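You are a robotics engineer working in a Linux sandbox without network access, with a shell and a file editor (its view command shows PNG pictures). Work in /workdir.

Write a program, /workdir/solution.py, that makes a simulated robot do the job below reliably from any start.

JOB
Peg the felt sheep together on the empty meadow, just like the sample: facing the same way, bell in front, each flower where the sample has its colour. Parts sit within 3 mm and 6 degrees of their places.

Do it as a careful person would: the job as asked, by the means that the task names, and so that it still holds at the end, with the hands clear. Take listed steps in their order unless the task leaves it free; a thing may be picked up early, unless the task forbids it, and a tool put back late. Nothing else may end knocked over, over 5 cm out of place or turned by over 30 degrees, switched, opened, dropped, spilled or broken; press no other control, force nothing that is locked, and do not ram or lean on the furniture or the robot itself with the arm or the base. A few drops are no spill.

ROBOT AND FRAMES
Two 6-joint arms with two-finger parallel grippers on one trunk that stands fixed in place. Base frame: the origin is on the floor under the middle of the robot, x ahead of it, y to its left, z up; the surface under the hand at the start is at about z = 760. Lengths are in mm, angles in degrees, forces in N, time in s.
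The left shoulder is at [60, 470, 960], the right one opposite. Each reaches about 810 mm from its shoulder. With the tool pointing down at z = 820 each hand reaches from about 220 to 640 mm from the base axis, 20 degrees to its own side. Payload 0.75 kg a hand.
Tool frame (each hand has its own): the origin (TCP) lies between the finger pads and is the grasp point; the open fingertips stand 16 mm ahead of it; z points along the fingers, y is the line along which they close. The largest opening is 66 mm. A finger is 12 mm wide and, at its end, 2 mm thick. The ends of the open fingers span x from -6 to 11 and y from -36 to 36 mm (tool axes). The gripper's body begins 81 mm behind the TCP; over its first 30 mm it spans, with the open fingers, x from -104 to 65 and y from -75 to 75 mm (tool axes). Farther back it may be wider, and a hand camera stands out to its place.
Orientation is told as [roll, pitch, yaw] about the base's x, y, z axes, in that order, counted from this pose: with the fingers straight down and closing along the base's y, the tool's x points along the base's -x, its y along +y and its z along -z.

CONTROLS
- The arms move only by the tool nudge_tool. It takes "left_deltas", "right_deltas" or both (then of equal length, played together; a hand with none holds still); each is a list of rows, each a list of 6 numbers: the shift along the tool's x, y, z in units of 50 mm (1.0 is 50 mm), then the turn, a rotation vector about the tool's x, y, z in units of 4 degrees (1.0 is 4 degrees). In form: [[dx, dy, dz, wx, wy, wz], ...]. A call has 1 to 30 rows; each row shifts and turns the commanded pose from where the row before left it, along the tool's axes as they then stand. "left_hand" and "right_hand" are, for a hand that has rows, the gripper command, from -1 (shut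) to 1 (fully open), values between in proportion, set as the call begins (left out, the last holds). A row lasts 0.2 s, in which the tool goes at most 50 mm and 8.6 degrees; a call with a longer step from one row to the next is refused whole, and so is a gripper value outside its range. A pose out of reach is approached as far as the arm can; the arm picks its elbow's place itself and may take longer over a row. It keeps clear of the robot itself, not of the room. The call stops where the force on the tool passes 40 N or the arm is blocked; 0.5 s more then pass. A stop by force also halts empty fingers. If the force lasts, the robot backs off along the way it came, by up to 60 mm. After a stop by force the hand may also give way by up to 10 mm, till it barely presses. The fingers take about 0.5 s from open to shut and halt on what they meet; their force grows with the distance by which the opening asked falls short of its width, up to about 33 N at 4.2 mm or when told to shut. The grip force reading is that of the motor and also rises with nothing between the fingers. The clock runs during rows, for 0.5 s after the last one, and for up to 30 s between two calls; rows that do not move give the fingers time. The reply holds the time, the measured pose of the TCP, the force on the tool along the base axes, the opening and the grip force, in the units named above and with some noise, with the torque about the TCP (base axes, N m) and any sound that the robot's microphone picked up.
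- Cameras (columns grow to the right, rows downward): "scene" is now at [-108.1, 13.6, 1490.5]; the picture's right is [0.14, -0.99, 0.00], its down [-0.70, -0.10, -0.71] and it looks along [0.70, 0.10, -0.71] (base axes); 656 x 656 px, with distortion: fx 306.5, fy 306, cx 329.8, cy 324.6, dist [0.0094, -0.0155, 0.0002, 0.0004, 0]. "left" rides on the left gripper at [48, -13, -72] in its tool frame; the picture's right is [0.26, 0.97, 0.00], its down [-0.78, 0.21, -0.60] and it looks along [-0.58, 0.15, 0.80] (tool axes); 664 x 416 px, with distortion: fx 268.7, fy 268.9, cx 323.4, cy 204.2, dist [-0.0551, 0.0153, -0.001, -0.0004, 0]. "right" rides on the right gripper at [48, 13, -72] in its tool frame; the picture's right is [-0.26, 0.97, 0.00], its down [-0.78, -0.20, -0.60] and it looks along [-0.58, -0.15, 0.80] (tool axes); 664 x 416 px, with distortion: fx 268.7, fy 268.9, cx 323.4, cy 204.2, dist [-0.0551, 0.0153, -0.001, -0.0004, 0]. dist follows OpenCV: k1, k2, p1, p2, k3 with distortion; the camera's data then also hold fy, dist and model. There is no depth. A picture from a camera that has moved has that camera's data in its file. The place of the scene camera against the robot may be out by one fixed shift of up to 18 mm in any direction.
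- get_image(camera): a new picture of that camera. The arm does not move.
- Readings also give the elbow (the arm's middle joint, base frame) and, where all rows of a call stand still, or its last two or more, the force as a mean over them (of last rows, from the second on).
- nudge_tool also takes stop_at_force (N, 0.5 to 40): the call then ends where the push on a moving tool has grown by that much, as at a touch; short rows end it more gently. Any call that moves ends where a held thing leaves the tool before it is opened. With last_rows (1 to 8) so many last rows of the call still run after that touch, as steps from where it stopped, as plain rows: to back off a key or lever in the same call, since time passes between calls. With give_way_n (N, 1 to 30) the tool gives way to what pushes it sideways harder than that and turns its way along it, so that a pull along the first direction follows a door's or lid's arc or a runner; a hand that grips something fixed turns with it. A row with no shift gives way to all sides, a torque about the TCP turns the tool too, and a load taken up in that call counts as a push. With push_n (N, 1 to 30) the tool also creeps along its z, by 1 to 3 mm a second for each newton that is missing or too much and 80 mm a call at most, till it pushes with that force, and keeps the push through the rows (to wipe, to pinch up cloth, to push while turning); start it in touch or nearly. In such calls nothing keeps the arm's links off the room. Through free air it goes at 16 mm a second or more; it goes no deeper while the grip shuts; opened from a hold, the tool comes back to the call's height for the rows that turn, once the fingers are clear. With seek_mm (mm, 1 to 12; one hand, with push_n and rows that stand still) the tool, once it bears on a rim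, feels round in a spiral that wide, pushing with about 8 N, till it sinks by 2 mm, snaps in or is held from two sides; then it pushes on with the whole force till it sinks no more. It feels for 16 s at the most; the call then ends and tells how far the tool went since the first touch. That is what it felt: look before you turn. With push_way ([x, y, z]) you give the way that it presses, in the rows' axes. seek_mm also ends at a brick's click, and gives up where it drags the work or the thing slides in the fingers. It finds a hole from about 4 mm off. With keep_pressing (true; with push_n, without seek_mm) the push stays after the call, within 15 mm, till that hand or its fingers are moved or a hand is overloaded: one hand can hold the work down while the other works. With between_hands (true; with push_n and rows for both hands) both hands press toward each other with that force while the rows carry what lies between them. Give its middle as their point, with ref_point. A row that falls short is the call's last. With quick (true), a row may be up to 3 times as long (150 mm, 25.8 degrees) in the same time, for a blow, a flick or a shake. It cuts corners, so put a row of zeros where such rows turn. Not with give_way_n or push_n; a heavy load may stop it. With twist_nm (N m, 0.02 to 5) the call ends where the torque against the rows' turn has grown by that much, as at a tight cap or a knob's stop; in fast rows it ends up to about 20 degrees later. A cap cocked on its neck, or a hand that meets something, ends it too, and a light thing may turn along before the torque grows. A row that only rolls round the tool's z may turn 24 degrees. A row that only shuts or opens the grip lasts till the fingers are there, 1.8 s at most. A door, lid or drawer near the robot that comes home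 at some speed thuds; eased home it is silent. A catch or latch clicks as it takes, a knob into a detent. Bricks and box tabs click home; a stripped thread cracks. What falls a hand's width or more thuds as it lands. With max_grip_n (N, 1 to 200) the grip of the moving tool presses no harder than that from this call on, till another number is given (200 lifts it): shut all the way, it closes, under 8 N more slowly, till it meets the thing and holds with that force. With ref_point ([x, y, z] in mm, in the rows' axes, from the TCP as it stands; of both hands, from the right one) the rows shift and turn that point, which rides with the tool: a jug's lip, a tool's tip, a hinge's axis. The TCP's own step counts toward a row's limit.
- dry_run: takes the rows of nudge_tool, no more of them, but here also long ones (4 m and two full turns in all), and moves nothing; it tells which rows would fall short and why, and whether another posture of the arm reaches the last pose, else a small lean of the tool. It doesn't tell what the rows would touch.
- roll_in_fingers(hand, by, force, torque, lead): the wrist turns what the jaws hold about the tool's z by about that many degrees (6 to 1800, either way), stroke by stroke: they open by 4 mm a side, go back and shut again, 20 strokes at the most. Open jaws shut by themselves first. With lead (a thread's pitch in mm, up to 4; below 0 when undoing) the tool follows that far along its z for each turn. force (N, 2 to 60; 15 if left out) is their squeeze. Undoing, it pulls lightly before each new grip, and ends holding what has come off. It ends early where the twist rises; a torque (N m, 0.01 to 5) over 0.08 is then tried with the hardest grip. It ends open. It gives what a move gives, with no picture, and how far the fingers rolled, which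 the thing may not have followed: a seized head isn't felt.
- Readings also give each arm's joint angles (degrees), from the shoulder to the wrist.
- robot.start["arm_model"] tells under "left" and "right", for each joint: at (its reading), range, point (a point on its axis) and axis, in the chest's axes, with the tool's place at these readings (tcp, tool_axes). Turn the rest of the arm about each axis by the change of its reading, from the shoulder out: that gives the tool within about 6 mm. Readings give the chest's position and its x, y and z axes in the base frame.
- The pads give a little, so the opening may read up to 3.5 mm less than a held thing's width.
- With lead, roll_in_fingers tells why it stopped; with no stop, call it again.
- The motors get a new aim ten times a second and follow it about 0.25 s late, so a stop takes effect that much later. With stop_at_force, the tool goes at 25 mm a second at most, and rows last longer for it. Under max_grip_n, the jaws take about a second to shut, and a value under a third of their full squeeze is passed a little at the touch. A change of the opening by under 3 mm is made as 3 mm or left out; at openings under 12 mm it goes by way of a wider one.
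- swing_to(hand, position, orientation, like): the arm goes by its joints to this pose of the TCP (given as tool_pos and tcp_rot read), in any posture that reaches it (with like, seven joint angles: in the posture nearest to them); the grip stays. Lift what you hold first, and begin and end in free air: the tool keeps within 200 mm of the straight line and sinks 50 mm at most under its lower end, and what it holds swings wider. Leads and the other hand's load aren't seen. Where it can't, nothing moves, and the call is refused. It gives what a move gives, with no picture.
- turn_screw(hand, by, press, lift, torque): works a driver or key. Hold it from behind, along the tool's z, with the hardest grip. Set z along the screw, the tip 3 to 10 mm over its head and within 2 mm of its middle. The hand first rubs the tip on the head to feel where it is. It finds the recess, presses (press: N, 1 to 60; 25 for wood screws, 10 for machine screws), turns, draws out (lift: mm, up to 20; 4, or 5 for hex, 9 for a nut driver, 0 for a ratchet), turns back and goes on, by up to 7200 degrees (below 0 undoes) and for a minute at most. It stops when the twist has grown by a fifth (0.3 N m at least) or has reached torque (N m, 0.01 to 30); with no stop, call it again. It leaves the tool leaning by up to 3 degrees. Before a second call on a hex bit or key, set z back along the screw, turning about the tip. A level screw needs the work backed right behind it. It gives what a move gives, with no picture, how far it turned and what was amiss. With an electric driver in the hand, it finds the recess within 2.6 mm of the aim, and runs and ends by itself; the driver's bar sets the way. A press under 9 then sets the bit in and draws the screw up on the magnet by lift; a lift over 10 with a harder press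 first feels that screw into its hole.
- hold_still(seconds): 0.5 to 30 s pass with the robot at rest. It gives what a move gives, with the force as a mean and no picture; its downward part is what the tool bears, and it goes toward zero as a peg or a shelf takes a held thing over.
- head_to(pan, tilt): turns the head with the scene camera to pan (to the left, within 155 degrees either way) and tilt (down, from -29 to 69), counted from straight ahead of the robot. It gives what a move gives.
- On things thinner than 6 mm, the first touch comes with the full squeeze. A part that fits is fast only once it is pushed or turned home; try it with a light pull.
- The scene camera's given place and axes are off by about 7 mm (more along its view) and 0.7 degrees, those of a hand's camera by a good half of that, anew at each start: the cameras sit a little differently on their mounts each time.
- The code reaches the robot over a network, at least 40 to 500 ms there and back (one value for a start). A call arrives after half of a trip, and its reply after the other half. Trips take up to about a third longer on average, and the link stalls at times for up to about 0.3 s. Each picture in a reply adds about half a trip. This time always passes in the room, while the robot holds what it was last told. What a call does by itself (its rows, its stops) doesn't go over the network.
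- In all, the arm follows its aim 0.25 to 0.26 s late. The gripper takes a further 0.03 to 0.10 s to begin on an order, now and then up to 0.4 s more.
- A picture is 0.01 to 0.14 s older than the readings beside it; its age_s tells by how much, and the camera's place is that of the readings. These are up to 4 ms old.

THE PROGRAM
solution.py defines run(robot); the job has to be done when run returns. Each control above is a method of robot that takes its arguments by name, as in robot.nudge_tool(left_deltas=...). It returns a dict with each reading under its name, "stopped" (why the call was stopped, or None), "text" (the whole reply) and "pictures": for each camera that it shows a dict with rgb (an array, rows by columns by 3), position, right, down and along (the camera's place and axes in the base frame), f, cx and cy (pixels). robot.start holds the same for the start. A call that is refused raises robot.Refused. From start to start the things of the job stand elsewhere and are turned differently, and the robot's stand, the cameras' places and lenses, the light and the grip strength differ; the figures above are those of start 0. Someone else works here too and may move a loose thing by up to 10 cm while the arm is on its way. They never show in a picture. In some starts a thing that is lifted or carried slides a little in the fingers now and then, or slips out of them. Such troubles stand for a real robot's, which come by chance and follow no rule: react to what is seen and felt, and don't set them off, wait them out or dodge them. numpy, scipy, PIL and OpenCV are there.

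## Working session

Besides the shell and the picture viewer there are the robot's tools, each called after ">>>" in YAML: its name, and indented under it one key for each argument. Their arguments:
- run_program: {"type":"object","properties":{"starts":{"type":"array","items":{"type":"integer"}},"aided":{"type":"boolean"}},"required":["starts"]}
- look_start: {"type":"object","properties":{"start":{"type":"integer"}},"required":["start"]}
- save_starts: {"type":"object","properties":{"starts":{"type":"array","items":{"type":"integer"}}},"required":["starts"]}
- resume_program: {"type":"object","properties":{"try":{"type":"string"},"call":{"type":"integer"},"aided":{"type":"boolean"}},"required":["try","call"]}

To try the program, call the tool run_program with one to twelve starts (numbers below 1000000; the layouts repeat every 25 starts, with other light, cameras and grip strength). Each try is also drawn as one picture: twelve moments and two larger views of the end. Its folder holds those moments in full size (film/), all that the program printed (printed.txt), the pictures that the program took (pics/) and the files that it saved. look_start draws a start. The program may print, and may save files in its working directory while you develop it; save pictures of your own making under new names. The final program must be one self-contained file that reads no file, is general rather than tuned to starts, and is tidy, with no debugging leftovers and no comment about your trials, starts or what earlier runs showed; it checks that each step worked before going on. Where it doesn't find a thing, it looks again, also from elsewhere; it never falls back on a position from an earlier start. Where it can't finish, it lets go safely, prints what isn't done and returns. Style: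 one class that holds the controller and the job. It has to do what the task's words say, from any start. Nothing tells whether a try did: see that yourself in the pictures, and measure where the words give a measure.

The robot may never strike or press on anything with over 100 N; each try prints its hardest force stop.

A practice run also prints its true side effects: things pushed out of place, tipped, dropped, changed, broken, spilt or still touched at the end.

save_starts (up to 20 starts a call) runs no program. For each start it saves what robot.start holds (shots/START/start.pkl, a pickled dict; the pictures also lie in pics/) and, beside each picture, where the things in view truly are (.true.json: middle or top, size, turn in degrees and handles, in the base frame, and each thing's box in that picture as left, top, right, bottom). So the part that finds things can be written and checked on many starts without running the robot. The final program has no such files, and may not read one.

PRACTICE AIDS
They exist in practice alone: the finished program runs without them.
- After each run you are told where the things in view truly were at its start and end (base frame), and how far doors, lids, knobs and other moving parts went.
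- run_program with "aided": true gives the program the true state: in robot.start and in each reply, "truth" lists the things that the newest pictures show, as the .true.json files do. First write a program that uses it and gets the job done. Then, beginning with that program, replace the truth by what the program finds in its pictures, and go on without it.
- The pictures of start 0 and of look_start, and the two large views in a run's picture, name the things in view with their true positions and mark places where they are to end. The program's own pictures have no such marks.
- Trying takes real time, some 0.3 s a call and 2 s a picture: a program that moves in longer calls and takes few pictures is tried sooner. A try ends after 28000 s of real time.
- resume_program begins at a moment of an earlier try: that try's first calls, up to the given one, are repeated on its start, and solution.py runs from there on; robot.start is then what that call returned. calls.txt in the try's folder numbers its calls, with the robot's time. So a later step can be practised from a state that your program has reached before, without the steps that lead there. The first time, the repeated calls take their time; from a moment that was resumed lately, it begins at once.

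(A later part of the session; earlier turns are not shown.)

```bash
cd /workdir; wc src/*.py; cat src/h_job.py
```

```text
   165    801   6357 src/a_geom.py
   444   3141  23316 src/b_shapes.py
   391   2562  20397 src/c_vision.py
   281   1816  15371 src/e_motion.py
   295   1858  16841 src/f_survey.py
   142   1033   9120 src/g_plan.py
   341   2019  18273 src/h_job.py
  2059  13230 109675 total

    # ------------------------------------------------------------ handling a part

    def above(self, hand, pose, least_lift):
        """The pose, raised till the gripper is clear with its fingers wide open or with what they hold."""
        held = self.arms[hand].holds
        points = np.r_[finger_points(pose, self.arms[hand].opening if held else FULL_OPEN), carry(pose, BODY_POINTS)]
        if held:
            points = np.r_[points, cloud(place(held.shape, pose @ held.in_hand))]
        return shift(z=max(least_lift, -headroom(relief(self.things), points)[MARGINS.index(10 if held else 5.5)])) @ pose

    def spot(self, view, part, doubt, reach):
        """Find a part again near where it was; tells how well it matches."""
        found = recognise([view], part.shape, [part.pose], self.scene_round(part.pose[:3, 3], part), part.floor, doubt, reach)
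        if found.rating < FAINT or found.match < 0.4:
            return 0.0
        part.pose = found.pose
        return found.match

    def pick(self, way):
        """Take a part, looking at it from afar and from near, and lift it clear.

        Tells whether it was taken; it is left if it lies otherwise than the way was planned for."""
        hand, part = way.hand, way.part
        self.last_spot, planned = part.pose[:3, 3], part.pose
        self.travel(hand, self.above(hand, part.pose @ way.pose @ shift(z=-15), HOVER))
        far = self.look(hand)
        match = self.spot(far, part, (5, 5, 1.5, 2, 2, 6), 14)
        if match < CLEAR_MATCH and not np.isfinite(part.floor):
            self.find_again(far, part)
        elif not match:
            raise Trouble(f"the {part.kind} part is not where it should be")
        change = difference(part.pose, planned)
        if norm(change[:3]) > 10 or norm(change[3:]) > 20:
            return False
        self.grip(hand, way.width + OPEN_PLAY)
        self.straight(hand, withdrawn(part.pose @ way.pose, 14), 8)
        views = [self.look(hand), far]
        if not self.spot(views[0], part, (2, 2, 1.5, 1, 1, 3), 4):
            raise Trouble(f"the {part.kind} part is not seen from near by")
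        part.doubt = np.array([2, 2, 2.5, 2, 2, 4])
        fit(views, [part], self.scene_round(part.pose[:3, 3], part), (4, 2.5, 2),
            loose_rig(views, part.pose[:3, 3], (0.7, 0.7, 0.7, 0.15, 0.15, 0.15)))
        self.close_in(hand, part.pose @ way.pose, 2.0 if part.kind in FLAT or part.upset else 0.0)
        self.take(way)
        return True

    def close_in(self, hand, tool, sink):
        """Bring the open fingers down round a part; for a flat one they sink so much deeper, or onto what it lies on."""
        self.straight(hand, withdrawn(tool, 6), 5, within=3)
        self.edge(hand, np.zeros(3), [withdrawn(tool, height)[:3, 3] for height in (3, -sink)], free=False)
        for _ in range(3):
            miss = (self.tool_at(hand) - tool)[:3, 3]
            if norm(miss[:2]) < 1.8 and -3 - sink < miss[2] < 1.5 - sink / 2:
                break
            self.edge(hand, np.zeros(3), [withdrawn(tool, -sink)[:3, 3]], free=miss[2] < 4)

    def take(self, way):
        """Shut the fingers on a part, lift it clear and see that it is held well."""
        hand, part, arm = way.hand, way.part, self.arms[way.hand]
        tool, soft = self.tool_at(hand), part.kind in COLOURS
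        self.grip(hand, 0, max_grip_n=KINDS[part.kind].squeeze)
        if not (0.3 * way.width if soft else way.width - 3.5) < arm.opening < way.width + 3:
            self.misses += [carry(part.pose, KINDS[part.kind].middle)] * bool(arm.opening < 3)
            self.release(hand, way.width + OPEN_PLAY)
            raise Trouble(f"the fingers missed the {part.kind} part")
        self.loose.remove(part)
        in_hand = inv(tool) @ part.pose
        part.in_hand = shift(y=-carry(in_hand, way.point)[1]) @ in_hand
        part.pivot = inv(part.in_hand) @ shift(*carry(part.in_hand, way.point))
        part.width, part.floor, arm.holds = way.width, -np.inf, part
        if soft:
            part.shape = squashed(part.shape, way.point, way.pose[:3, 1], arm.opening / way.width)
        self.lift(hand, shift(z=14) @ tool, 4, free=False)
        self.lift(hand, self.above(hand, self.tool_at(hand), 16), 8)
        self.check_hold(hand, [self.look(hand)])

    def check_hold(self, hand, views):
        """See how the part sits in the fingers, which may have turned it."""
        part = self.arms[hand].holds
        scene, tries = self.scene_round(part.pose[:3, 3]), []
        for angle in (0, -18, 18):
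            trial = place(part.shape, part.pose @ part.pivot @ turn("y", angle) @ inv(part.pivot), (1, 0.5, 1, 4, 8, 4))
            trial.pivot = part.pivot
            fit(views, [trial], scene, (8, 5, 3, 2))
            tries.append((rate(views, trial, scene) * (0.85 * (trial.count > 40) if angle else 1), trial.pose))
        part.pose = max(tries, key=lambda found: found[0])[1]
        part.in_hand = inv(self.tool_at(hand)) @ part.pose

    def release(self, hand, opening):
        """Open the fingers, draw them up and away, and open them fully."""
        arm = self.arms[hand]
        part, arm.holds = arm.holds, None
        if part:
            part.shape, part.pivot = SHAPES[part.kind], shift(*SHAPES[part.kind][0].centre)
            self.loose.append(part)
        self.grip(hand, opening)
        self.lift(hand, withdrawn(self.tool_at(hand), 14), 4, free=False)
        self.lift(hand, self.above(hand, self.tool_at(hand) @ shift(z=-15), 15), 8)
        self.grip(hand, FULL_OPEN)

    def put_down(self, hand, way):
        """Put the held part into the seat or on the place that a way leads to, and see that it stays there."""
        part = self.arms[hand].holds
        if not np.isfinite(way.cost):
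            raise Trouble(f"the {part.kind} part has nowhere to go")
        if way.rest.seat:
            return self.insert(hand, way.rest.seat, way.symmetry)
        tool = way.rest.pose @ way.symmetry @ inv(part.in_hand)
        self.lay(hand, shift(z=room_cost(way.land, tool, part.width, RELEASE_PLAY)[1]) @ tool)
        part.pose = way.rest.pose
        self.find_again(self.look(hand), part)

    def lay(self, hand, tool):
        """Bring the tool down to a pose from above and let go."""
        self.last_spot = np.r_[tool[:2, 3], TABLE]
        self.travel(hand, self.above(hand, tool, 25))
        self.straight(hand, shift(z=5) @ tool)
        self.edge(hand, np.zeros(3), [tool[:3, 3] + [0, 0, z] for z in (3, 1, -1)], free=False)
        self.release(hand, self.arms[hand].holds.width + RELEASE_PLAY)

    def group_of(self, seat):
        """The meadow or the rack that a seat belongs to, and all that stands on it."""
        if seat.base is not self.rack:
            return self.built
        return [self.rack.part] + [part for part in self.loose if self.level_at(part.pose[:3, 3]) == TABLE + RACK_TOP]

    def watch(self, hand, seat, earlier=None):
        """Set the other hand's camera where it sees the part meet its seat from the side, across an earlier view."""
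        other, side, tip = OTHER[hand], self.tool_at(hand)[:3, 1], carry(self.arms[hand].holds.pose, seat.tip)

        def penalty(back):
            apart = 90 - np.abs(angle_between(back, earlier.pose[:3, 3] - tip) - 90) if earlier else 90
            return 1 - np.abs(back @ side) + 3 * np.abs(back[:, 2] - 0.4) + 5 * ramp(apart, 65, 15)

        sights = np.r_[mouth(seat) + ring(7, z=1, count=6), tip + ring(7, z=4, count=6), [tip + [0, 0, 12]]]
        pose = self.viewpoint(other, sights, 140, penalty, [seat.base.part])
        if pose is not None:
            self.travel(other, pose)

    def measure(self, hand, seat, part, earlier=()):
        """Fit the work, and then a seat's base and the part at it, to new pictures of both hands and to earlier ones."""
        views = [self.look(hand), self.look(OTHER[hand]), *earlier]
        base, centre, held = seat.base.part, mouth(seat), self.arms[hand].holds
        group = [thing for thing in self.group_of(seat) if thing is not part]
        others = self.scene_round(centre, part, *group)
        base.shape = STANDING_BODY if base.shape is BODY else base.shape
        whole = place(merged(group, group[0].pose), group[0].pose, (4, 4, 3, 1, 1, 2))
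        whole.pivot = shift(*carry(inv(whole.pose), centre))
        fit(views, [whole], others + [part], (14, 8, 4), loose_rig(views, centre, (3, 3, 3, 0.4, 0.4, 0.4)))
        if whole.match < 0.25:
            raise Trouble(f"the place of the {part.kind} part is not where it should be")
        move_with(group, whole.pose)
        if base is group[0]:
            base, rest = whole, []
            whole.doubt = np.array([1.5, 1.5, 1.5, 0.5, 0.5, 1])
        else:
            rest = [place(merged([thing for thing in group if thing is not base], whole.pose), whole.pose, [1e-3] * 6)]
            base.doubt = np.array([1.5, 1.5, 0.7, 1.5, 1.5, 2.5])
        if held:
            self.check_hold(hand, views)
        else:
            part.pose = seat_pose(seat) @ part.on_seat
        part.doubt = np.array([1.5, 0.7, 1.5, 3, 6, 3] if held else [1.5, 1.5, 3, 4, 4, 4])
        fit(views, [base, part] + rest, others, (12,) * (part.kind == "body") + (8, 5, 3, 2),
            loose_rig(views, centre, (1.5, 1.5, 1.5, 0.3, 0.3, 0.3)))
        move_with(group, whole.pose)
        if part.match < 0.3:
            raise Trouble(f"the {part.kind} part is not seen where it should be")
        if held:
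            part.in_hand = inv(self.tool_at(hand)) @ part.pose

    def tip_offset(self, hand, seat):
        """Where the held part's peg or hole is, from the mouth of its seat."""
        return carry(self.arms[hand].holds.pose, seat.tip) - mouth(seat)

    def press(self, hand, seat, radius, depth):
        """Lower the held part's peg or hole to this depth in its seat, and there lead it once round a small loop."""
        arm = self.arms[hand]
        height = self.tip_offset(hand, seat)[2]
        heights = np.linspace(height, -depth, int(abs(height + depth) / 2.5) + 2)[1:]
        targets = mouth(seat) + np.r_[np.outer(heights, UP), ring(radius, z=-depth, count=5), [[0, 0, -depth]] * 2]
        path = self.fine_path(hand, carry(arm.holds.in_hand, seat.tip), targets)
        ways = senses(np.vstack([arm.joints, path]))
        ways[:, 1] = 1
        self.drive(hand, np.vstack([path + arm.sag + ways * JOINT_FRICTION, path[-1] + arm.sag]))

    def sink(self, hand, seat, radius, depth, goal):
        """Press the held part lightly on its seat, and on down to the goal as long as it is seen to go in straight.

        Tells whether it is in."""
        part = self.arms[hand].holds
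        self.edge(hand, carry(part.in_hand, seat.tip), [mouth(seat, 2)])
        for extra in (0, 2, 4, 6):
            self.press(hand, seat, radius, depth)
            self.measure(hand, seat, part)
            offset = self.tip_offset(hand, seat)
            if -offset[2] < SUNK or norm(offset[:2]) > 3.5 or seat_error(seat, part.pose)[1] > 14:
                return False
            if -offset[2] > max(0.8 * goal - 0.5, 3.5):
                return True
            radius, depth = 1.2, min(goal + extra, 9) if -offset[2] < 4 else goal + extra
        return -offset[2] > 0.55 * goal

    def insert(self, hand, seat, symmetry):
        """Bring the held part over a seat, sight it from two sides, press it in, let go and see where it is."""
        part = self.arms[hand].holds

        def tool(height):
            return shift(z=height) @ seat_pose(seat) @ symmetry @ inv(part.in_hand)

        self.last_spot = np.r_[mouth(seat)[:2], TABLE]
        self.travel(hand, self.above(hand, tool(seat.depth), 25))
        self.straight(hand, tool(seat.depth + 10))
        self.watch(hand, seat)
        self.measure(hand, seat, part)
        for radius, depth in PECKS:
            self.straight(hand, tool(seat.depth + 5.5), 3, within=3)
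            earlier = self.look(OTHER[hand])
            self.watch(hand, seat, earlier)
            self.measure(hand, seat, part, [earlier])
            cost, short = room_cost(relief(self.things), tool(0), part.width, RELEASE_PLAY, seat.depth - seat.peck + 1)
            if not np.isfinite(cost + self.strain(hand, tool(0), 4)):
                raise Trouble(f"the {part.kind} part sits badly in the fingers")
            if seat_error(seat, part.pose)[1] > 4 or norm(self.tip_offset(hand, seat)[:2]) > 4:
                self.straight(hand, tool(seat.depth + 5.5), 3, within=3)
            if self.sink(hand, seat, radius, depth, seat.depth - (short or -1)):
                break
            self.lift(hand, shift(z=6 - min(self.tip_offset(hand, seat)[2], 0)) @ self.tool_at(hand), 3, free=False)
        else:
            raise Trouble(f"the {part.kind} part does not go in")
        self.release(hand, part.width + RELEASE_PLAY)
        part.pose, part.on_seat, part.floor, part.upset = seat_pose(seat) @ symmetry, symmetry, seat_floor(seat), False
        self.measure(hand, seat, part)
        group = self.group_of(seat)
        level = shift(*group[0].pose[:2, 3], TABLE) @ turn("z", heading(group[0].pose[:2, 0]))
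        move_with(group + [part] * (part not in group), level)

    # ------------------------------------------------------------ the job

    def advance(self, seat):
        """Take a part and put it into a seat, or down where it can be taken better."""
        onward = self.onward_costs(seat, self.things)
        way = self.choose_way(seat, onward)
        if not np.isfinite(way.cost):
            seat.tries += 2
            raise Trouble(f"no {seat.kind} part is in reach")
        self.failures.append((seat.kind, way.pose))
        if self.pick(way):
            part, then = way.part, self.held_way(way.hand, seat, onward, way.detours)
            self.put_down(way.hand, then)
            if then.rest.seat is seat:
                if not sits_well(seat, part.pose):
                    raise Trouble(f"the {seat.kind} part does not sit well")
                self.loose.remove(part)
                seat.part = part
        self.failures.pop()

    def fetch_early(self, part):
        """Bring a part nearer if the growing sheep would stand in the way to it."""
        seat = [seat for seat in self.seats if seat.kind == part.kind][-1]
        sheep, picks = [stand_in(other) for other in self.seats[:self.seats.index(seat)]], self.pick_costs(part)
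        if self.pick_costs(part, sheep).min() > picks.min() + 2:
            detours = self.detours(part, self.onward_costs(seat, self.built + sheep), also=sheep)
            way = best_way(part, picks + detours.costs)
            if np.isfinite(way.cost) and self.pick(way):
                self.put_down(way.hand, self.best_rest(way.hand, detours))

    def put_away(self, hand):
        """Put down the held part where it can be taken again, or else anyhow on a free place of the table."""
        part = self.arms[hand].holds
        seat = next(seat for seat in self.seats if seat.kind == part.kind and not seat.part)
        with contextlib.suppress(Trouble):
            self.lift(hand, self.above(hand, self.tool_at(hand), 20), free=False)
            self.check_hold(hand, [self.look(hand)])
            self.put_down(hand, self.best_rest(hand, self.detours(part, self.onward_costs(seat, self.things)), 2 * REST_SPARE))
        for spot, lean in itertools.product(self.free_spots(self.things), (10, 35)):
            if self.arms[hand].holds:
                tool = shift(*spot) @ pointing(heading(spot - self.arms[hand].shoulder), lean)
                low = min(lowest(part.shape, tool @ part.in_hand), lowest(gripper(FULL_OPEN), tool))
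                with contextlib.suppress(Trouble):
                    self.lay(hand, shift(z=TABLE + 1 - low) @ tool)

    def let_go(self):
        """Put down what a hand still holds, and leave both hands open and clear."""
        for hand, arm in self.arms.items():
            if arm.holds:
                self.put_away(hand)
            if arm.holds or arm.opening < FULL_OPEN - 3:
                self.release(hand, arm.opening + RELEASE_PLAY)

    def review(self):
        self.let_go()
        self.take_stock(self.overview(self.ground.part.pose[:3, 3], STANCES[:4]))

    def attempt(self, step, *arguments):
        """Do a step; if it does not work, let go and take stock again."""
        for step in [functools.partial(step, *arguments)] + [self.review] * 3:
            try:
                return step()
            except (Trouble, self.robot.Refused) as trouble:
                print(f"{trouble}; looking again")
        raise Trouble("the arms cannot go on")

    def next_seat(self):
        """The first empty seat that has all that it rests on, and has not been given up."""
        for seat in self.seats:
            needs = RESTS_ON.get(seat.kind, ())
            if not seat.part and seat.base.part and seat.tries < MOST_TRIES and all(
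                    other.part for other in self.seats if other.kind in needs):
                return seat
        return None

    def build(self):
        """Find everything, fill one seat after another, and look the sheep over."""
        self.take_stock(self.begin())
        self.seats = []
        for stage in self.stages:
            self.seats += self.order_of(stage, self.seats)
        for part in [part for part in self.loose if part.kind not in RACKED]:
            if part in self.loose:
                self.attempt(self.fetch_early, part)
        while seat := self.next_seat():
            seat.tries += 1
            self.attempt(self.advance, seat)
            if not self.next_seat():
                self.attempt(self.review)

    def work(self):
        """Do the job as far as it goes, take the hands away and tell how it went."""
        for step in (self.build, self.let_go, lambda: self.park("left"), lambda: self.park("right")):
            try:
                step()
            except (Trouble, self.robot.Refused) as trouble:
                print(trouble)
        missing = [seat.kind for seat in self.seats if not seat.part] if self.seats else ["the whole sheep"]
        print("not done: " + ", ".join(missing) if missing else "the sheep is finished")


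def run(robot):
    SheepBuilder(robot).work()
```

```bash
cd /workdir; cat /tmp/p1.py; cat dev/ed.py; cat dev/mk.sh
```

```text
FOCUS_WIDTH=float(__import__('os').environ.get('FW',20))
TILT=float(__import__('os').environ.get('TILT',0.5))
def settle(b):
    for s in b.seats:
        if s.part:
            s.part.pose=seat_pose(s)@min(symmetries(s.kind),key=lambda y:norm(untwist(inv(seat_pose(s)@y)@s.part.pose)[3:]))
def measure(self, hand, seat, part, earlier=()):
    views = [self.look(hand), self.look(OTHER[hand]), *earlier]
    base, centre, held = seat.base.part, mouth(seat), self.arms[hand].holds
    group = [thing for thing in self.group_of(seat) if thing is not part]
    others = self.scene_round(centre, part, *group)
    base.shape = STANDING_BODY if base.shape is BODY else base.shape
    settle(self)
    whole = place(merged(group, group[0].pose), group[0].pose, (4, 4, 3, 1, 1, 2))
    whole.pivot = shift(*carry(inv(whole.pose), centre))
    fit(views, [whole], others + [part], (14, 8, 4), loose_rig(views, centre, (3, 3, 3, 0.4, 0.4, 0.4)))
    if whole.match < 0.25:
        raise Trouble(f"the place of the {part.kind} part is not where it should be")
    move_with(group, whole.pose)
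    centre=mouth(seat)
    if base is group[0]:
        base, rest = whole, []
        whole.doubt = np.array([1.5, 1.5, 1.5, 0.5, 0.5, 1])
    else:
        rest = [place(merged([thing for thing in group if thing is not base], whole.pose), whole.pose, [1e-3] * 6)]
        base.doubt = np.array([2, 2, 1, TILT, TILT, 2.5])
        base.pivot = shift(*carry(inv(base.pose), centre))
    if held:
        self.check_hold(hand, views)
    else:
        part.pose = seat_pose(seat) @ part.on_seat
    part.doubt = np.array([1.5, 0.7, 1.5, 3, 6, 3] if held else [1.5, 1.5, 3, 4, 4, 4])
    fit(views, [base, part] + rest, others, (12,) * (part.kind == "body") + (8, 5, 3, 2),
        loose_rig(views, centre, (1.5, 1.5, 1.5, 0.3, 0.3, 0.3)), centre)
    move_with(group, whole.pose)
    if part.match < 0.3:
        raise Trouble(f"the {part.kind} part is not seen where it should be")
    if held:
        part.in_hand = inv(self.tool_at(hand)) @ part.pose
SheepBuilder.measure=measure
def sub(f,a,b):
    s=open(f).read();assert s.count(a)==1,(f,a,s.count(a));open(f,'w').write(s.replace(a,b))
def between(f,a,b,new):
    s=open(f).read();assert s.count(a)==1,(f,a,s.count(a));i=s.index(a);j=s.index(b,i+1) if b else len(s);open(f,'w').write(s[:i]+new+s[j:])
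A,B,C,E,F,G,H=['/workdir/src/'+n+'.py' for n in 'a_geom b_shapes c_vision e_motion f_survey g_plan h_job'.split()]
#!/bin/bash
cd /workdir; cat src/*.py dev/logger.py $1 > solution.py; python3 -c "import ast;ast.parse(open('solution.py').read())"
```

```bash
cd /workdir; cat src/a_geom.py; cat src/c_vision.py
```

```text
"""Peg the felt sheep together on the empty meadow, like the sample.

Lengths are in mm, angles in degrees, poses are 4 x 4 matrices in the base frame.
"""
import contextlib
import functools
import itertools
from types import SimpleNamespace as Record

import cv2
import numpy as np
from scipy import ndimage
from scipy.optimize import least_squares
from scipy.spatial import ConvexHull, KDTree
from scipy.spatial.transform import Rotation

TABLE = 760.0
HANDS = ("left", "right")
OTHER = {"left": "right", "right": "left"}
FULL_OPEN = 66.0


# ---------------------------------------------------------------- geometry

def shift(x=0.0, y=0.0, z=0.0):
    pose = np.eye(4)
    pose[:3, 3] = x, y, z
    return pose


def turn(axis, angle):
    """Rotation about one axis; an array of angles gives an array of poses."""
    angle = np.radians(angle)
    i, j = {"x": (1, 2), "y": (2, 0), "z": (0, 1)}[axis]
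    pose = np.zeros(np.shape(angle) + (4, 4)) + np.eye(4)
    pose[..., i, i] = pose[..., j, j] = np.cos(angle)
    pose[..., j, i] = np.sin(angle)
    pose[..., i, j] = -np.sin(angle)
    return pose


def twist(six):
    """Pose from a shift and a rotation vector."""
    pose = shift(*six[:3])
    pose[:3, :3] = Rotation.from_rotvec(np.radians(six[3:])).as_matrix()
    return pose


def untwist(pose):
    return np.r_[pose[:3, 3], np.degrees(Rotation.from_matrix(pose[:3, :3]).as_rotvec())]


def inv(pose):
    return np.linalg.inv(pose)


def carry(pose, points):
    """Points (n x 3) moved by one pose, or by each of an array of poses."""
    return np.asarray(points, float) @ np.swapaxes(pose[..., :3, :3], -1, -2) + (
        pose[..., None, :3, 3] if pose.ndim > 2 else pose[:3, 3])


def norm(vectors):
    return np.linalg.norm(vectors, axis=-1)


def wrap(angle):
    return (angle + 180.0) % 360.0 - 180.0


def heading(vector):
    return np.degrees(np.arctan2(vector[1], vector[0]))


def angle_between(a, b):
    return np.degrees(np.arccos(np.clip(np.sum(a * b, -1) / norm(a) / norm(b), -1, 1)))


def difference(pose, reference):
    """Shift and rotation, in base axes, that lead from the reference to the pose."""
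    return np.r_[pose[:3, 3] - reference[:3, 3], untwist(pose @ inv(reference))[3:]]


def blend(a, b, share):
    step = difference(b, a) * share
    return shift(*(a[:3, 3] + step[:3])) @ twist(np.r_[0, 0, 0, step[3:]]) @ shift(*-a[:3, 3]) @ a


def align(model, seen):
    """The level pose that lays the model's points best on those seen, and how far each is then off."""
    model, seen = (np.asarray(points, float)[:, :2] @ [1, 1j] for points in (model, seen))
    spin = np.exp(1j * np.angle(np.vdot(model - model.mean(), seen - seen.mean())))
    origin = seen.mean() - spin * model.mean()
    return shift(origin.real, origin.imag, TABLE) @ turn("z", np.angle(spin, True)), np.abs(origin + spin * model - seen)


def pointing(azimuth, lean, spin=0.0):
    """Tool orientation: the fingers lean from straight down toward the azimuth."""
    return turn("z", azimuth) @ turn("y", -np.asarray(lean)) @ turn("z", spin) @ turn("y", 180.0)


# ---------------------------------------------------------------- arm kinematics

def arm_geometry(start, hand):
    """Link lengths and joint ranges of a six-joint arm with a spherical wrist."""
    model = start["arm_model"][hand]
    points = np.array(model["point"]) + start["chest position"]
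    shoulder, elbow, wrist = points[1], points[3], points[5]
    bend = angle_between(elbow - shoulder, wrist - elbow) - model["at"][3]
    return Record(
        shoulder=shoulder, upper=norm(elbow - shoulder), fore=norm(wrist - elbow), crank=-bend,
        tool=norm(np.array(model["tcp"]) + start["chest position"] - wrist),
        sense=np.sign(model["axis"][0][2]), range=np.array(model["range"])[[0, 1, 3, 4, 5, 6]])


def forward(arm, joints):
    """Frames of the elbow, the wrist and the tool."""
    q = np.moveaxis(np.asarray(joints, float), -1, 0)
    elbow = (shift(*arm.shoulder) @ turn("z", arm.sense * q[0]) @ turn("y", q[1] + arm.crank)
             @ shift(z=arm.upper))
    wrist = elbow @ turn("y", q[2] - arm.crank) @ shift(z=arm.fore)
    tool = (wrist @ turn("z", arm.sense * q[3]) @ turn("y", q[4]) @ turn("z", arm.sense * q[5])
            @ shift(z=arm.tool))
    return elbow, wrist, tool


def inverse(arm, tool):
    """Joint angles with the elbow up and the wrist bent down; NaN where out of reach."""
    reach = tool[..., :3, 3] - arm.tool * tool[..., :3, 2] - arm.shoulder
    azimuth = np.degrees(np.arctan2(reach[..., 1], reach[..., 0]))
    with np.errstate(invalid="ignore"):
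        bend = np.arccos((norm(reach) ** 2 - arm.upper ** 2 - arm.fore ** 2) / (2 * arm.upper * arm.fore))
    upper = np.degrees(np.arctan2(norm(reach[..., :2]), reach[..., 2])
                       - np.arctan2(arm.fore * np.sin(bend), arm.upper + arm.fore * np.cos(bend)))
    bend = np.degrees(bend)
    rest = turn("y", -upper - bend) @ turn("z", -azimuth) @ tool
    return np.stack([
        arm.sense * azimuth, upper - arm.crank, bend + arm.crank,
        arm.sense * np.degrees(np.arctan2(rest[..., 1, 2], rest[..., 0, 2])),
        np.degrees(np.arccos(np.clip(rest[..., 2, 2], -1, 1))),
        arm.sense * np.degrees(np.arctan2(rest[..., 2, 1], -rest[..., 2, 0]))], -1)


def senses(path):
    """For each step of a path, the way in which each joint turns or has last turned."""
    ways = [np.zeros(6)]
    for step in np.diff(path, axis=0):
        ways.append(np.where(np.abs(step) > 0.004, np.sign(step), ways[-1]))
    return np.array(ways[1:])


def read_pose(reply, hand):
    roll, pitch, yaw = reply[hand + "_tcp_rot"]
    return (shift(*reply[hand + "_tool_pos"]) @ turn("z", yaw) @ turn("y", pitch) @ turn("x", roll)
            @ turn("y", 180.0))


def read_joints(arm, reply, hand):
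    """The joint angles that agree best with the rounded readings of both the joints and the tool."""
    joints = np.delete(reply[hand + "_joint angles"], 2)
    here, *moved = forward(arm, joints + np.r_[np.zeros((1, 6)), 0.01 * np.eye(6)])[2]
    weights = np.array([1, 1, 1, 0.7, 0.7, 0.7])
    rows = np.array([difference(pose, here) * weights / 0.01 for pose in moved]).T
    return joints + np.linalg.solve(rows.T @ rows + 2 * np.eye(6),
                                    rows.T @ (difference(read_pose(reply, hand), here) * weights))

# ---------------------------------------------------------------- pictures

def given_camera(picture):
    pose = shift(*picture["position"])
    pose[:3, :3] = Rotation.from_matrix(np.c_[picture["right"], picture["down"], picture["along"]]).as_matrix()
    return pose


def make_view(picture, pose):
    """A picture with its camera's pose, colour-balanced on the table's wood."""
    rgb = cv2.GaussianBlur(picture["rgb"].astype(np.float32), (0, 0), 0.6)
    sample = rgb[::4, ::4].reshape(-1, 3)
    red, green, blue = sample.T + 1
    wood = (red > 70) & (red > 1.05 * green) & (red < 1.45 * green) & (green > 1.05 * blue) & (green < 1.5 * blue)
    if wood.sum() > 200:
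        bright = sample[wood][green[wood] >= np.percentile(green[wood], 40)]
        rgb *= WOOD_COLOUR / np.median(bright, 0)
    lens = np.array([[picture["f"], 0, picture["cx"]], [0, picture.get("fy", picture["f"]), picture["cy"]], [0, 0, 1]])
    return Record(rgb=rgb, pose=pose, lens=lens, dist=np.array(picture.get("dist", np.zeros(5)), float),
                  size=np.array(rgb.shape[1::-1]), maps={}, fingers=[])


def to_pixels(view, local):
    """Pixels of points given in the camera's axes; far outside for what the lens cannot see."""
    x, y = np.moveaxis(local[..., :2] / np.maximum(local[..., 2:], 1.0), -1, 0)
    k1, k2, p1, p2, k3 = view.dist
    r2 = np.minimum(x * x + y * y, 2.5)
    gain = 1 + r2 * (k1 + r2 * (k2 + r2 * k3))
    bent = np.stack([x * gain + 2 * p1 * x * y + p2 * (r2 + 2 * x * x),
                     y * gain + 2 * p2 * x * y + p1 * (r2 + 2 * y * y)], -1)
    return bent * view.lens[[0, 1], [0, 1]] + view.lens[:2, 2]


def project(view, points):
    return to_pixels(view, carry(inv(view.pose), points))


def rays(view, pixels):
    flat = cv2.undistortPointsIter(np.asarray(pixels, float).reshape(-1, 1, 2), view.lens, view.dist,
                                   None, None, (3, 20, 1e-6)).reshape(-1, 2)
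    ways = np.c_[flat, np.ones(len(flat))] @ view.pose[:3, :3].T
    return ways / norm(ways)[:, None]


def on_level(view, pixels, height):
    """Where the rays through these pixels meet a level plane."""
    ways, eye = rays(view, pixels), view.pose[:3, 3]
    return eye + ways * ((height - eye[2]) / np.minimum(ways[:, 2], -1e-3))[:, None]


def in_picture(view, pixels, margin=0.0):
    return np.all((pixels >= margin) & (pixels <= view.size - 1 - margin), -1)


def sample(image, pixels):
    pixels = pixels.astype(np.float32)
    return cv2.remap(image, pixels[..., 0], pixels[..., 1], cv2.INTER_LINEAR, borderMode=cv2.BORDER_REPLICATE)


def ramp(value, zero, one):
    return np.clip((value - zero) / (one - zero), 0, 1)


def stuff_map(view, stuff):
    """How much each pixel looks like this stuff, from 0 to 255."""
    if stuff not in view.maps:
        red, green, blue = cv2.split(view.rgb)
        total = red + green + blue + 20
        colours = Record(light=(total - 20) / 3, warm=(red - blue) / total, rosy=(red - green) / total,
                         lime=(green - blue) / total)
        view.maps[stuff] = np.round(255 * LOOKS[stuff](colours)).astype(np.uint8)
    return view.maps[stuff]


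def likeness(view, stuff, pixels):
    """How much these pixels look like this stuff, from 0 to 1."""
    return sample(stuff_map(view, stuff), pixels) / np.float32(255)


def dark(light, zero, one):
    return ramp(np.log(light + 5), np.log(zero + 5), np.log(one + 5))


def darker_than_around(light, size):
    around = cv2.morphologyEx(light, cv2.MORPH_CLOSE, np.ones((size, size), np.uint8))
    return (light + 4) / (around + 4)


WOOD_COLOUR = np.array([200.0, 160.0, 130.0], np.float32)
LOOKS = {
    "finger": lambda c: dark(c.light, 150, 45),
    "black": lambda c: dark(c.light, 170, 35) * ramp(np.hypot(c.rosy - 0.04, c.lime - 0.03), 0.16, 0.05),
    "wool": lambda c: ramp(c.light, 50, 130) * ramp(np.abs(c.warm - 0.02), 0.15, 0.04) * ramp(np.abs(c.rosy - 0.02), 0.11, 0.05),
    "white": lambda c: dark(c.light, 50, 150) * ramp(np.hypot(c.rosy - 0.03, c.lime - 0.03), 0.13, 0.04),
    "grass": lambda c: ramp(c.rosy, 0.0, -0.1) * ramp(c.lime, 0.05, 0.12) * ramp(c.light, 30, 60),
    "not grass": lambda c: 1 - LOOKS["grass"](c),
    "red": lambda c: ramp(c.rosy, 0.16, 0.3) * ramp(np.abs(c.lime), 0.13, 0.08),
    "gold": lambda c: ramp(c.lime, 0.1, 0.19) * ramp(c.rosy, -0.02, 0.03),
    "peg": lambda c: ramp(c.lime, 0.05, 0.105) * ramp(c.rosy, 0.02, 0.06) * ramp(c.light, 20, 40),
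    "skin": lambda c: ramp(c.rosy - 1.5 * c.lime, 0.02, 0.09) * ramp(c.light, 60, 110) * ramp(c.rosy, 0.26, 0.2) * ramp(c.warm, 0.0, 0.04),
    "pit": lambda c: ramp(darker_than_around(c.light, 25), 0.85, 0.35),
    "stem": lambda c: dark(c.light, 130, 35) * ramp(c.rosy, 0.03, -0.04) * ramp(c.lime, 0.0, 0.06),
    "yellow": lambda c: ramp(c.lime, 0.14, 0.26) * ramp(c.rosy, 0.19, 0.13) * ramp(c.rosy, -0.06, -0.02),
    "orange": lambda c: ramp(c.lime, 0.09, 0.14) * ramp(c.rosy, 0.16, 0.23),
    "pink": lambda c: ramp(c.lime, 0.01, -0.05) * ramp(c.rosy, 0.1, 0.17),
    "blue": lambda c: ramp(c.warm, -0.04, -0.17) * ramp(c.light, 30, 55),
}


# ---------------------------------------------------------------- fitting shapes to pictures

LEVEL_DOUBT, USUAL_DOUBT, FALLEN_DOUBT = (5, 5, 0.01, 0.01, 0.01, 8), (5, 5, 1.5, 2, 2, 12), (5, 5, 4, 12, 12, 12)
FOCUS_WIDTH = 20.0


def hit_depths(eye, ways, pose, piece):
    """How far each ray goes before it enters a convex piece; infinite where it misses."""
    eye, ways = carry(inv(pose), eye), ways @ pose[:3, :3]
    depths = np.full(len(ways), np.inf)
    ahead = ways @ (piece.centre - eye)
    near = np.flatnonzero(np.sum((piece.centre - eye) ** 2) - ahead ** 2 < piece.radius ** 2)
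    if len(near):
        slope = ways[near] @ piece.planes[:, :3].T
        cross = -(piece.planes[:, :3] @ eye + piece.planes[:, 3]) / np.where(np.abs(slope) < 1e-9, 1e-9, slope)
        enter = np.where(slope < 0, cross, 0.0).max(1)
        leave = np.where(slope >= 0, cross, np.inf).min(1)
        depths[near] = np.where(enter < leave, enter, np.inf)
    return depths


def hidden(eye, points, scene):
    """Which of these points something in the scene hides from the eye."""
    depth = norm(points - eye)
    ways = (points - eye) / depth[:, None]
    result = np.zeros(len(points), bool)
    for thing in scene:
        for piece in thing.shape:
            if piece.solid:
                result |= hit_depths(eye, ways, thing.pose, piece) < depth - 1.5
    return result


def outline(view, thing, scene, spacing=2.5):
    """Points on the outlines of a thing's pieces which nothing in the scene hides."""
    eye = view.pose[:3, 3]
    found = []
    for index, piece in enumerate(thing.shape):
        points = carry(thing.pose, piece.points)
        local = carry(inv(view.pose), points)
        if piece.stuff is None or local[:, 2].min() < 15:
            continue
        if piece.facing is not None and angle_between(thing.pose[:3, :3] @ piece.facing, eye - points[0]) > 76:
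            continue
        pixels = to_pixels(view, local)
        ring = cv2.convexHull(pixels.astype(np.float32), returnPoints=False)[:, 0]
        side = np.roll(pixels[ring], -1, 0) - pixels[ring]
        ends = np.cumsum(norm(side))
        count = int(np.clip(ends[-1] / spacing, 10, 120))
        at = (np.arange(count) + 0.5) * ends[-1] / count
        k = np.searchsorted(ends, at)
        share = ((ends[k] - at) / norm(side)[k])[:, None]
        normals = side[k, ::-1] * [1, -1] / norm(side)[k, None]
        width = np.ptp(pixels[ring] @ normals.T, axis=0)
        found.append(np.c_[points[ring[k]] * share + points[np.roll(ring, -1)[k]] * (1 - share),
                           normals, width, np.full(count, index)])
    found = np.concatenate(found + [np.zeros((0, 7))])
    pixels = project(view, found[:, :3])
    keep = in_picture(view, pixels, 4) & (found[:, 2] > thing.floor)
    found, pixels = found[keep], pixels[keep]
    points, normals, owner = found[:, :3], found[:, 3:5], found[:, 6].astype(int)
    stuff = np.array([piece.stuff or "" for piece in thing.shape])[owner]
    keep = np.ones(len(points), bool)
    if len(points):
        ways = rays(view, np.r_[pixels - normals, pixels + 2 * normals])
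        depth = np.tile(norm(points - eye), 2)
        behind, beyond = np.full(len(points), np.inf), np.full(len(points), "", object)
        for other in scene:
            for index, piece in enumerate(other.shape):
                if piece.solid:
                    hits = hit_depths(eye, ways, other.pose, piece)
                    if other is thing:
                        hits[np.tile(owner == index, 2)] = np.inf
                        hits[np.tile([p.facing is not None and p.on == index for p in thing.shape], 1)[
                            np.tile(owner, 2)]] = np.inf
                    keep &= ~np.any((hits < depth - 1.5).reshape(2, -1), 0)
                    closer = hits[len(points):] < behind
                    behind[closer], beyond[closer] = hits[len(points):][closer], piece.like
        keep &= beyond != stuff
    return Record(points=points[keep], pixels=pixels[keep], normals=normals[keep], width=found[keep, 5],
                  owner=owner[keep], stuff=stuff[keep])


def find_edges(view, line, search):
    """For each outline point: how far out the picture's edge lies, and how clear it is.

    Wool takes on the colour of what is round it, so any change of colour may be its edge."""
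    steps = np.arange(-search - 4, search + 4.01, 0.5)
    spots = line.pixels[:, None] + steps[None, :, None] * line.normals[:, None]
    alike = np.zeros(spots.shape[:2])
    for stuff in set(line.stuff):
        alike[line.stuff == stuff] = likeness(view, stuff, spots[line.stuff == stuff])
    colours, at = sample(view.rgb, spots), np.arange(8, len(steps) - 8)
    clear, contrast = (sum(values[:, at - k] - values[:, at + k] for k in range(1, 6)) / 5 for values in (alike, colours))
    woolly = line.stuff == "wool"
    clear[woolly] = np.maximum(clear[woolly], 0.3 * ramp(norm(contrast[woolly]), 15, 80))
    best = np.argmax(clear * (1 - 0.4 * (steps[at] / search) ** 2), 1)
    rows = np.arange(len(best))
    colours = colours[rows[:, None], at[best, None] + np.arange(-5, 6)]
    inner, outer = colours[:, :2].mean(1), colours[:, -2:].mean(1)
    inside = np.einsum("nkc,nc->nk", colours - outer[:, None], inner - outer) / (
        np.sum((inner - outer) ** 2, 1)[:, None] + 1)
    offset = steps[at[best]] + 0.5 * np.clip(inside, -0.1, 1.1).sum(1) - 2.75
    return offset, ramp(clear[rows, best], 0.08, 0.3) * ramp(norm(inner - outer), 8, 25)


def motion_rows(view, line, frame):
    """How far the outline points move outward in the picture per mm and degree of this frame."""
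    local = carry(inv(view.pose), line.points)
    pull = np.c_[line.normals, -np.sum(line.normals * local[:, :2], 1) / local[:, 2]]
    pull = pull * (view.lens[0, 0] / local[:, 2:]) @ view.pose[:3, :3].T @ frame[:3, :3]
    return np.c_[pull, np.radians(np.cross(carry(inv(frame), line.points), pull))]


def fit(views, things, others=(), searches=(8, 4, 2.5, 2), rig=None, focus=None):
    """Move the things, each within its doubt, till their outlines lie on the pictures' edges.

    A rig moves the views too: it has a doubt for each of its numbers, and gives the views' poses from them.
    With a focus, outlines count the less, the farther from that point they are.
    Each thing is left with its count of outline points and its match: the share of them that was found."""
    doubts = np.concatenate([thing.doubt for thing in things] + ([rig.doubt] if rig else []))
    begin = [thing.pose for thing in things]
    pivots = [thing.pose @ thing.pivot for thing in things]
    state, own = np.zeros(len(doubts)), 6 * len(things)
    if rig:
        nudged = [rig.poses(0.01 * step) for step in np.eye(len(rig.doubt))]
        levers = [np.array([untwist(inv(pose) @ moved[v]) for moved in nudged]).T / 0.01
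                  for v, pose in enumerate(rig.poses(state[own:]))]
    for search in searches:
        rows, notes = [np.zeros((0, len(state)))], [np.zeros((0, 4))]
        for v, view in enumerate(views):
            scene = list(things) + list(others) + list(view.fingers)
            for t, thing in enumerate(things):
                line = outline(view, thing, scene)
                if len(line.points):
                    block = np.zeros((len(line.points), len(state)))
                    block[:, 6 * t:6 * t + 6] = motion_rows(view, line, pivots[t] @ twist(state[6 * t:6 * t + 6]))
                    if rig:
                        block[:, own:] = -motion_rows(view, line, view.pose) @ levers[v]
                    nearness = ramp(norm(line.points - view.pose[:3, 3]), 160, 70)
                    trust = np.array([piece.trust for piece in thing.shape])[line.owner] ** (1 + nearness)
                    if focus is not None:
                        trust /= 1 + (norm(line.points - focus) / FOCUS_WIDTH) ** 2
                    rows.append(block)
                    notes.append(np.stack([*find_edges(view, line, search), trust, np.full(len(block), t)], 1))
        rows = np.concatenate(rows)
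        offsets, clear, trust, owners = np.concatenate(notes).T
        step = np.zeros(len(state))
        for slack in np.geomspace(search, max(search / 4, 0.7), 5):
            weight = clear * trust / (1 + ((offsets - rows @ step) / slack) ** 2 * np.minimum(trust, 1)) ** 2
            normal = rows.T @ (rows * weight[:, None]) + np.diag(doubts ** -2.0)
            step = np.linalg.solve(normal, rows.T @ (weight * offsets) - state / doubts ** 2)
        state += step
        for t, thing in enumerate(things):
            thing.pose = pivots[t] @ twist(state[6 * t:6 * t + 6]) @ inv(pivots[t]) @ begin[t]
        if rig:
            rig.state = state[own:]
            for view, pose in zip(views, rig.poses(rig.state)):
                view.pose = pose
    found = np.minimum(2 * clear, 1) * (np.abs(offsets - rows @ step) * np.sqrt(np.minimum(trust, 1)) < 1.3)
    for t, thing in enumerate(things):
        thing.count = int(np.sum(owners == t))
        thing.match = float(found[owners == t].sum() / max(thing.count, 1))


def loose_rig(views, centre, doubt):
    """A rig in which each view but the first may shift, and turn about a centre."""
    begin = [view.pose for view in views]
    return Record(doubt=np.tile(doubt, len(views) - 1), poses=lambda state: begin[:1] + [
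        shift(*centre) @ twist(six) @ shift(*-centre) @ pose for six, pose in zip(state.reshape(-1, 6), begin[1:])])


def slide(view, thing, scene, reach):
    """The shift in the picture, up to reach pixels, that best puts a thing's outline on its edges, and its score."""
    line = outline(view, thing, scene)
    if len(line.points) < 8:
        return np.zeros(2), 0.0
    steps = np.arange(-reach, reach + 0.1, 1.0 if reach < 12 else 1.5)
    shifts = np.stack(np.meshgrid(steps, steps), -1).reshape(-1, 2)
    weight = np.sqrt([thing.shape[index].trust for index in line.owner])
    across = line.normals * np.clip(line.width / 3, 0.8, 1.8)[:, None]
    score = np.zeros(len(shifts))
    for stuff in set(line.stuff):
        mine = line.stuff == stuff
        inner, outer = (likeness(view, stuff, (line.pixels + way * across)[mine] + shifts[:, None]) for way in (-1, 1))
        score += (inner - outer) @ weight[mine] / (weight.sum() + 10)
    best = np.argmax(score * (1 - 0.25 * (norm(shifts) / reach) ** 2))
    return shifts[best], score[best]


def search(view, thing, poses, reach, scene=()):
    """Try a thing at these poses, each slid level by up to reach mm; the slid poses with their scores."""
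    tried = []
    for pose in poses:
        trial = place(thing.shape, pose, floor=thing.floor)
        middle = (pose @ thing.pivot)[:3, 3]
        pixels = reach * view.lens[0, 0] / norm(middle - view.pose[:3, 3])
        step, score = slide(view, trial, [trial, *scene, *view.fingers], np.clip(pixels, 2, 40))
        moved = on_level(view, project(view, [middle]) + step, middle[2])[0] - middle
        tried.append(Record(pose=shift(*moved) @ pose, score=score))
    return tried


def green_patches(view):
    """Rough poses of the green patches that may be a meadow, the most like an empty one first."""
    mask = cv2.morphologyEx((stuff_map(view, "grass") > 100).astype(np.uint8), cv2.MORPH_CLOSE, np.ones((3, 3)))
    count, labels = cv2.connectedComponents(mask)
    patches = []
    for label in range(1, count):
        pixels = np.argwhere(labels == label)[:, ::-1]
        if len(pixels) > 40:
            spots = on_level(view, pixels, TABLE + MEADOW_TOP)[:, :2]
            squares, axes = np.linalg.eigh(np.cov(spots.T))
            fill = min(len(pixels) / (cv2.contourArea(cv2.convexHull(pixels)) + 1), 1)
            middle = spots.mean(0)
            if 120 < middle[0] < 900 and abs(middle[1]) < 600:
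                patches.append(Record(pose=shift(*middle, TABLE) @ turn("z", heading(axes[:, 1])),
                                      misfit=norm(2 * np.sqrt(np.abs(squares)) - [52, 70]) + 60 * (1 - fill)))
    return sorted(patches, key=lambda patch: patch.misfit)


def unblocked(view):
    """A map of the pixels that the robot does not cover."""
    if "unblocked" not in view.maps:
        grid = np.stack(np.meshgrid(np.arange(4, view.size[0], 8), np.arange(4, view.size[1], 8)), -1)
        ways, eye = rays(view, grid), view.pose[:3, 3]
        free = ~hidden(eye, eye + 900 * ways, view.fingers).reshape(grid.shape[:2])
        view.maps["unblocked"] = cv2.resize(cv2.erode(free.astype(np.uint8), np.ones((3, 3))), tuple(view.size))
    return view.maps["unblocked"]


def sight(view, points):
    """How well a view shows these points: the more, the nearer they are; zero where it does not."""
    pixels = project(view, points)
    free = sample(unblocked(view), pixels.reshape(-1, pixels.shape[-2], 2)).reshape(pixels.shape[:-1])
    return free * in_picture(view, pixels, 3) * np.minimum(300 / norm(points - view.pose[:3, 3]), 2) ** 2


def vote(views, stuff, points):
    """How well the views agree that this stuff is at each of these points."""
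    votes, weights = 0.0, 0.15
    for view in views:
        weight = sight(view, points)
        votes = votes + weight * np.sqrt(likeness(view, stuff, project(view, points)))
        weights = weights + weight
    return (votes / weights) ** 2


def spots_of(views, stuff, height, radius, credit=lambda spots: 1, step=2.5):
    """Places on a level where the views agree on a blob of this stuff, the clearest first."""
    grid = np.stack(np.broadcast_arrays(np.arange(140, 880, step)[:, None], np.arange(-450, 450, step), height), -1)
    votes = vote(views, stuff, grid)
    blobs = ndimage.gaussian_filter(votes, 0.65 * radius / step) - ndimage.gaussian_filter(votes, 1.8 * radius / step)
    peaks = (blobs == ndimage.maximum_filter(blobs, int(2 * radius / step) | 1)) & (blobs > 0.03)
    return grid[peaks][np.argsort(-blobs[peaks] * credit(grid[peaks]) ** 4)]


def best_views(views, point, scene, count=5):
    """The views that show the place round a point best."""
    points = point + np.r_[np.zeros((1, 3)), ring(18, count=4)]
    worth = [np.mean(sight(view, points) * (1 - 0.9 * hidden(view.pose[:3, 3], points, scene))) for view in views]
    return [views[k] for k in np.argsort(worth)[::-1][:count] if worth[k] > 0.12]


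def rate(views, thing, scene):
    """How well a fitted thing explains the pictures, from 0 to 1."""
    contrast = [slide(view, thing, [thing, *scene, *view.fingers], 1)[1] for view in views]
    return float(np.sqrt(thing.match * max(np.mean(contrast), 0)))


def recognise(views, shape, poses, scene, floor=-np.inf, doubt=USUAL_DOUBT, reach=8):
    """The shape fitted from the likeliest of these poses, with its rating."""
    tries = []
    if views:
        tried = [search(view, place(shape, None, floor=floor), poses, reach, scene) for view in views[:3]]
        for trials in sorted(zip(*tried), key=lambda trials: -sum(trial.score for trial in trials))[:3]:
            thing = place(shape, max(trials, key=lambda trial: trial.score).pose, doubt, floor)
            fit(views, [thing], scene, (7, 4, 2.5, 2))
            thing.rating = rate(views, thing, scene)
            tries.append(thing)
    return max(tries, key=lambda thing: thing.rating, default=Record(rating=0.0))
```

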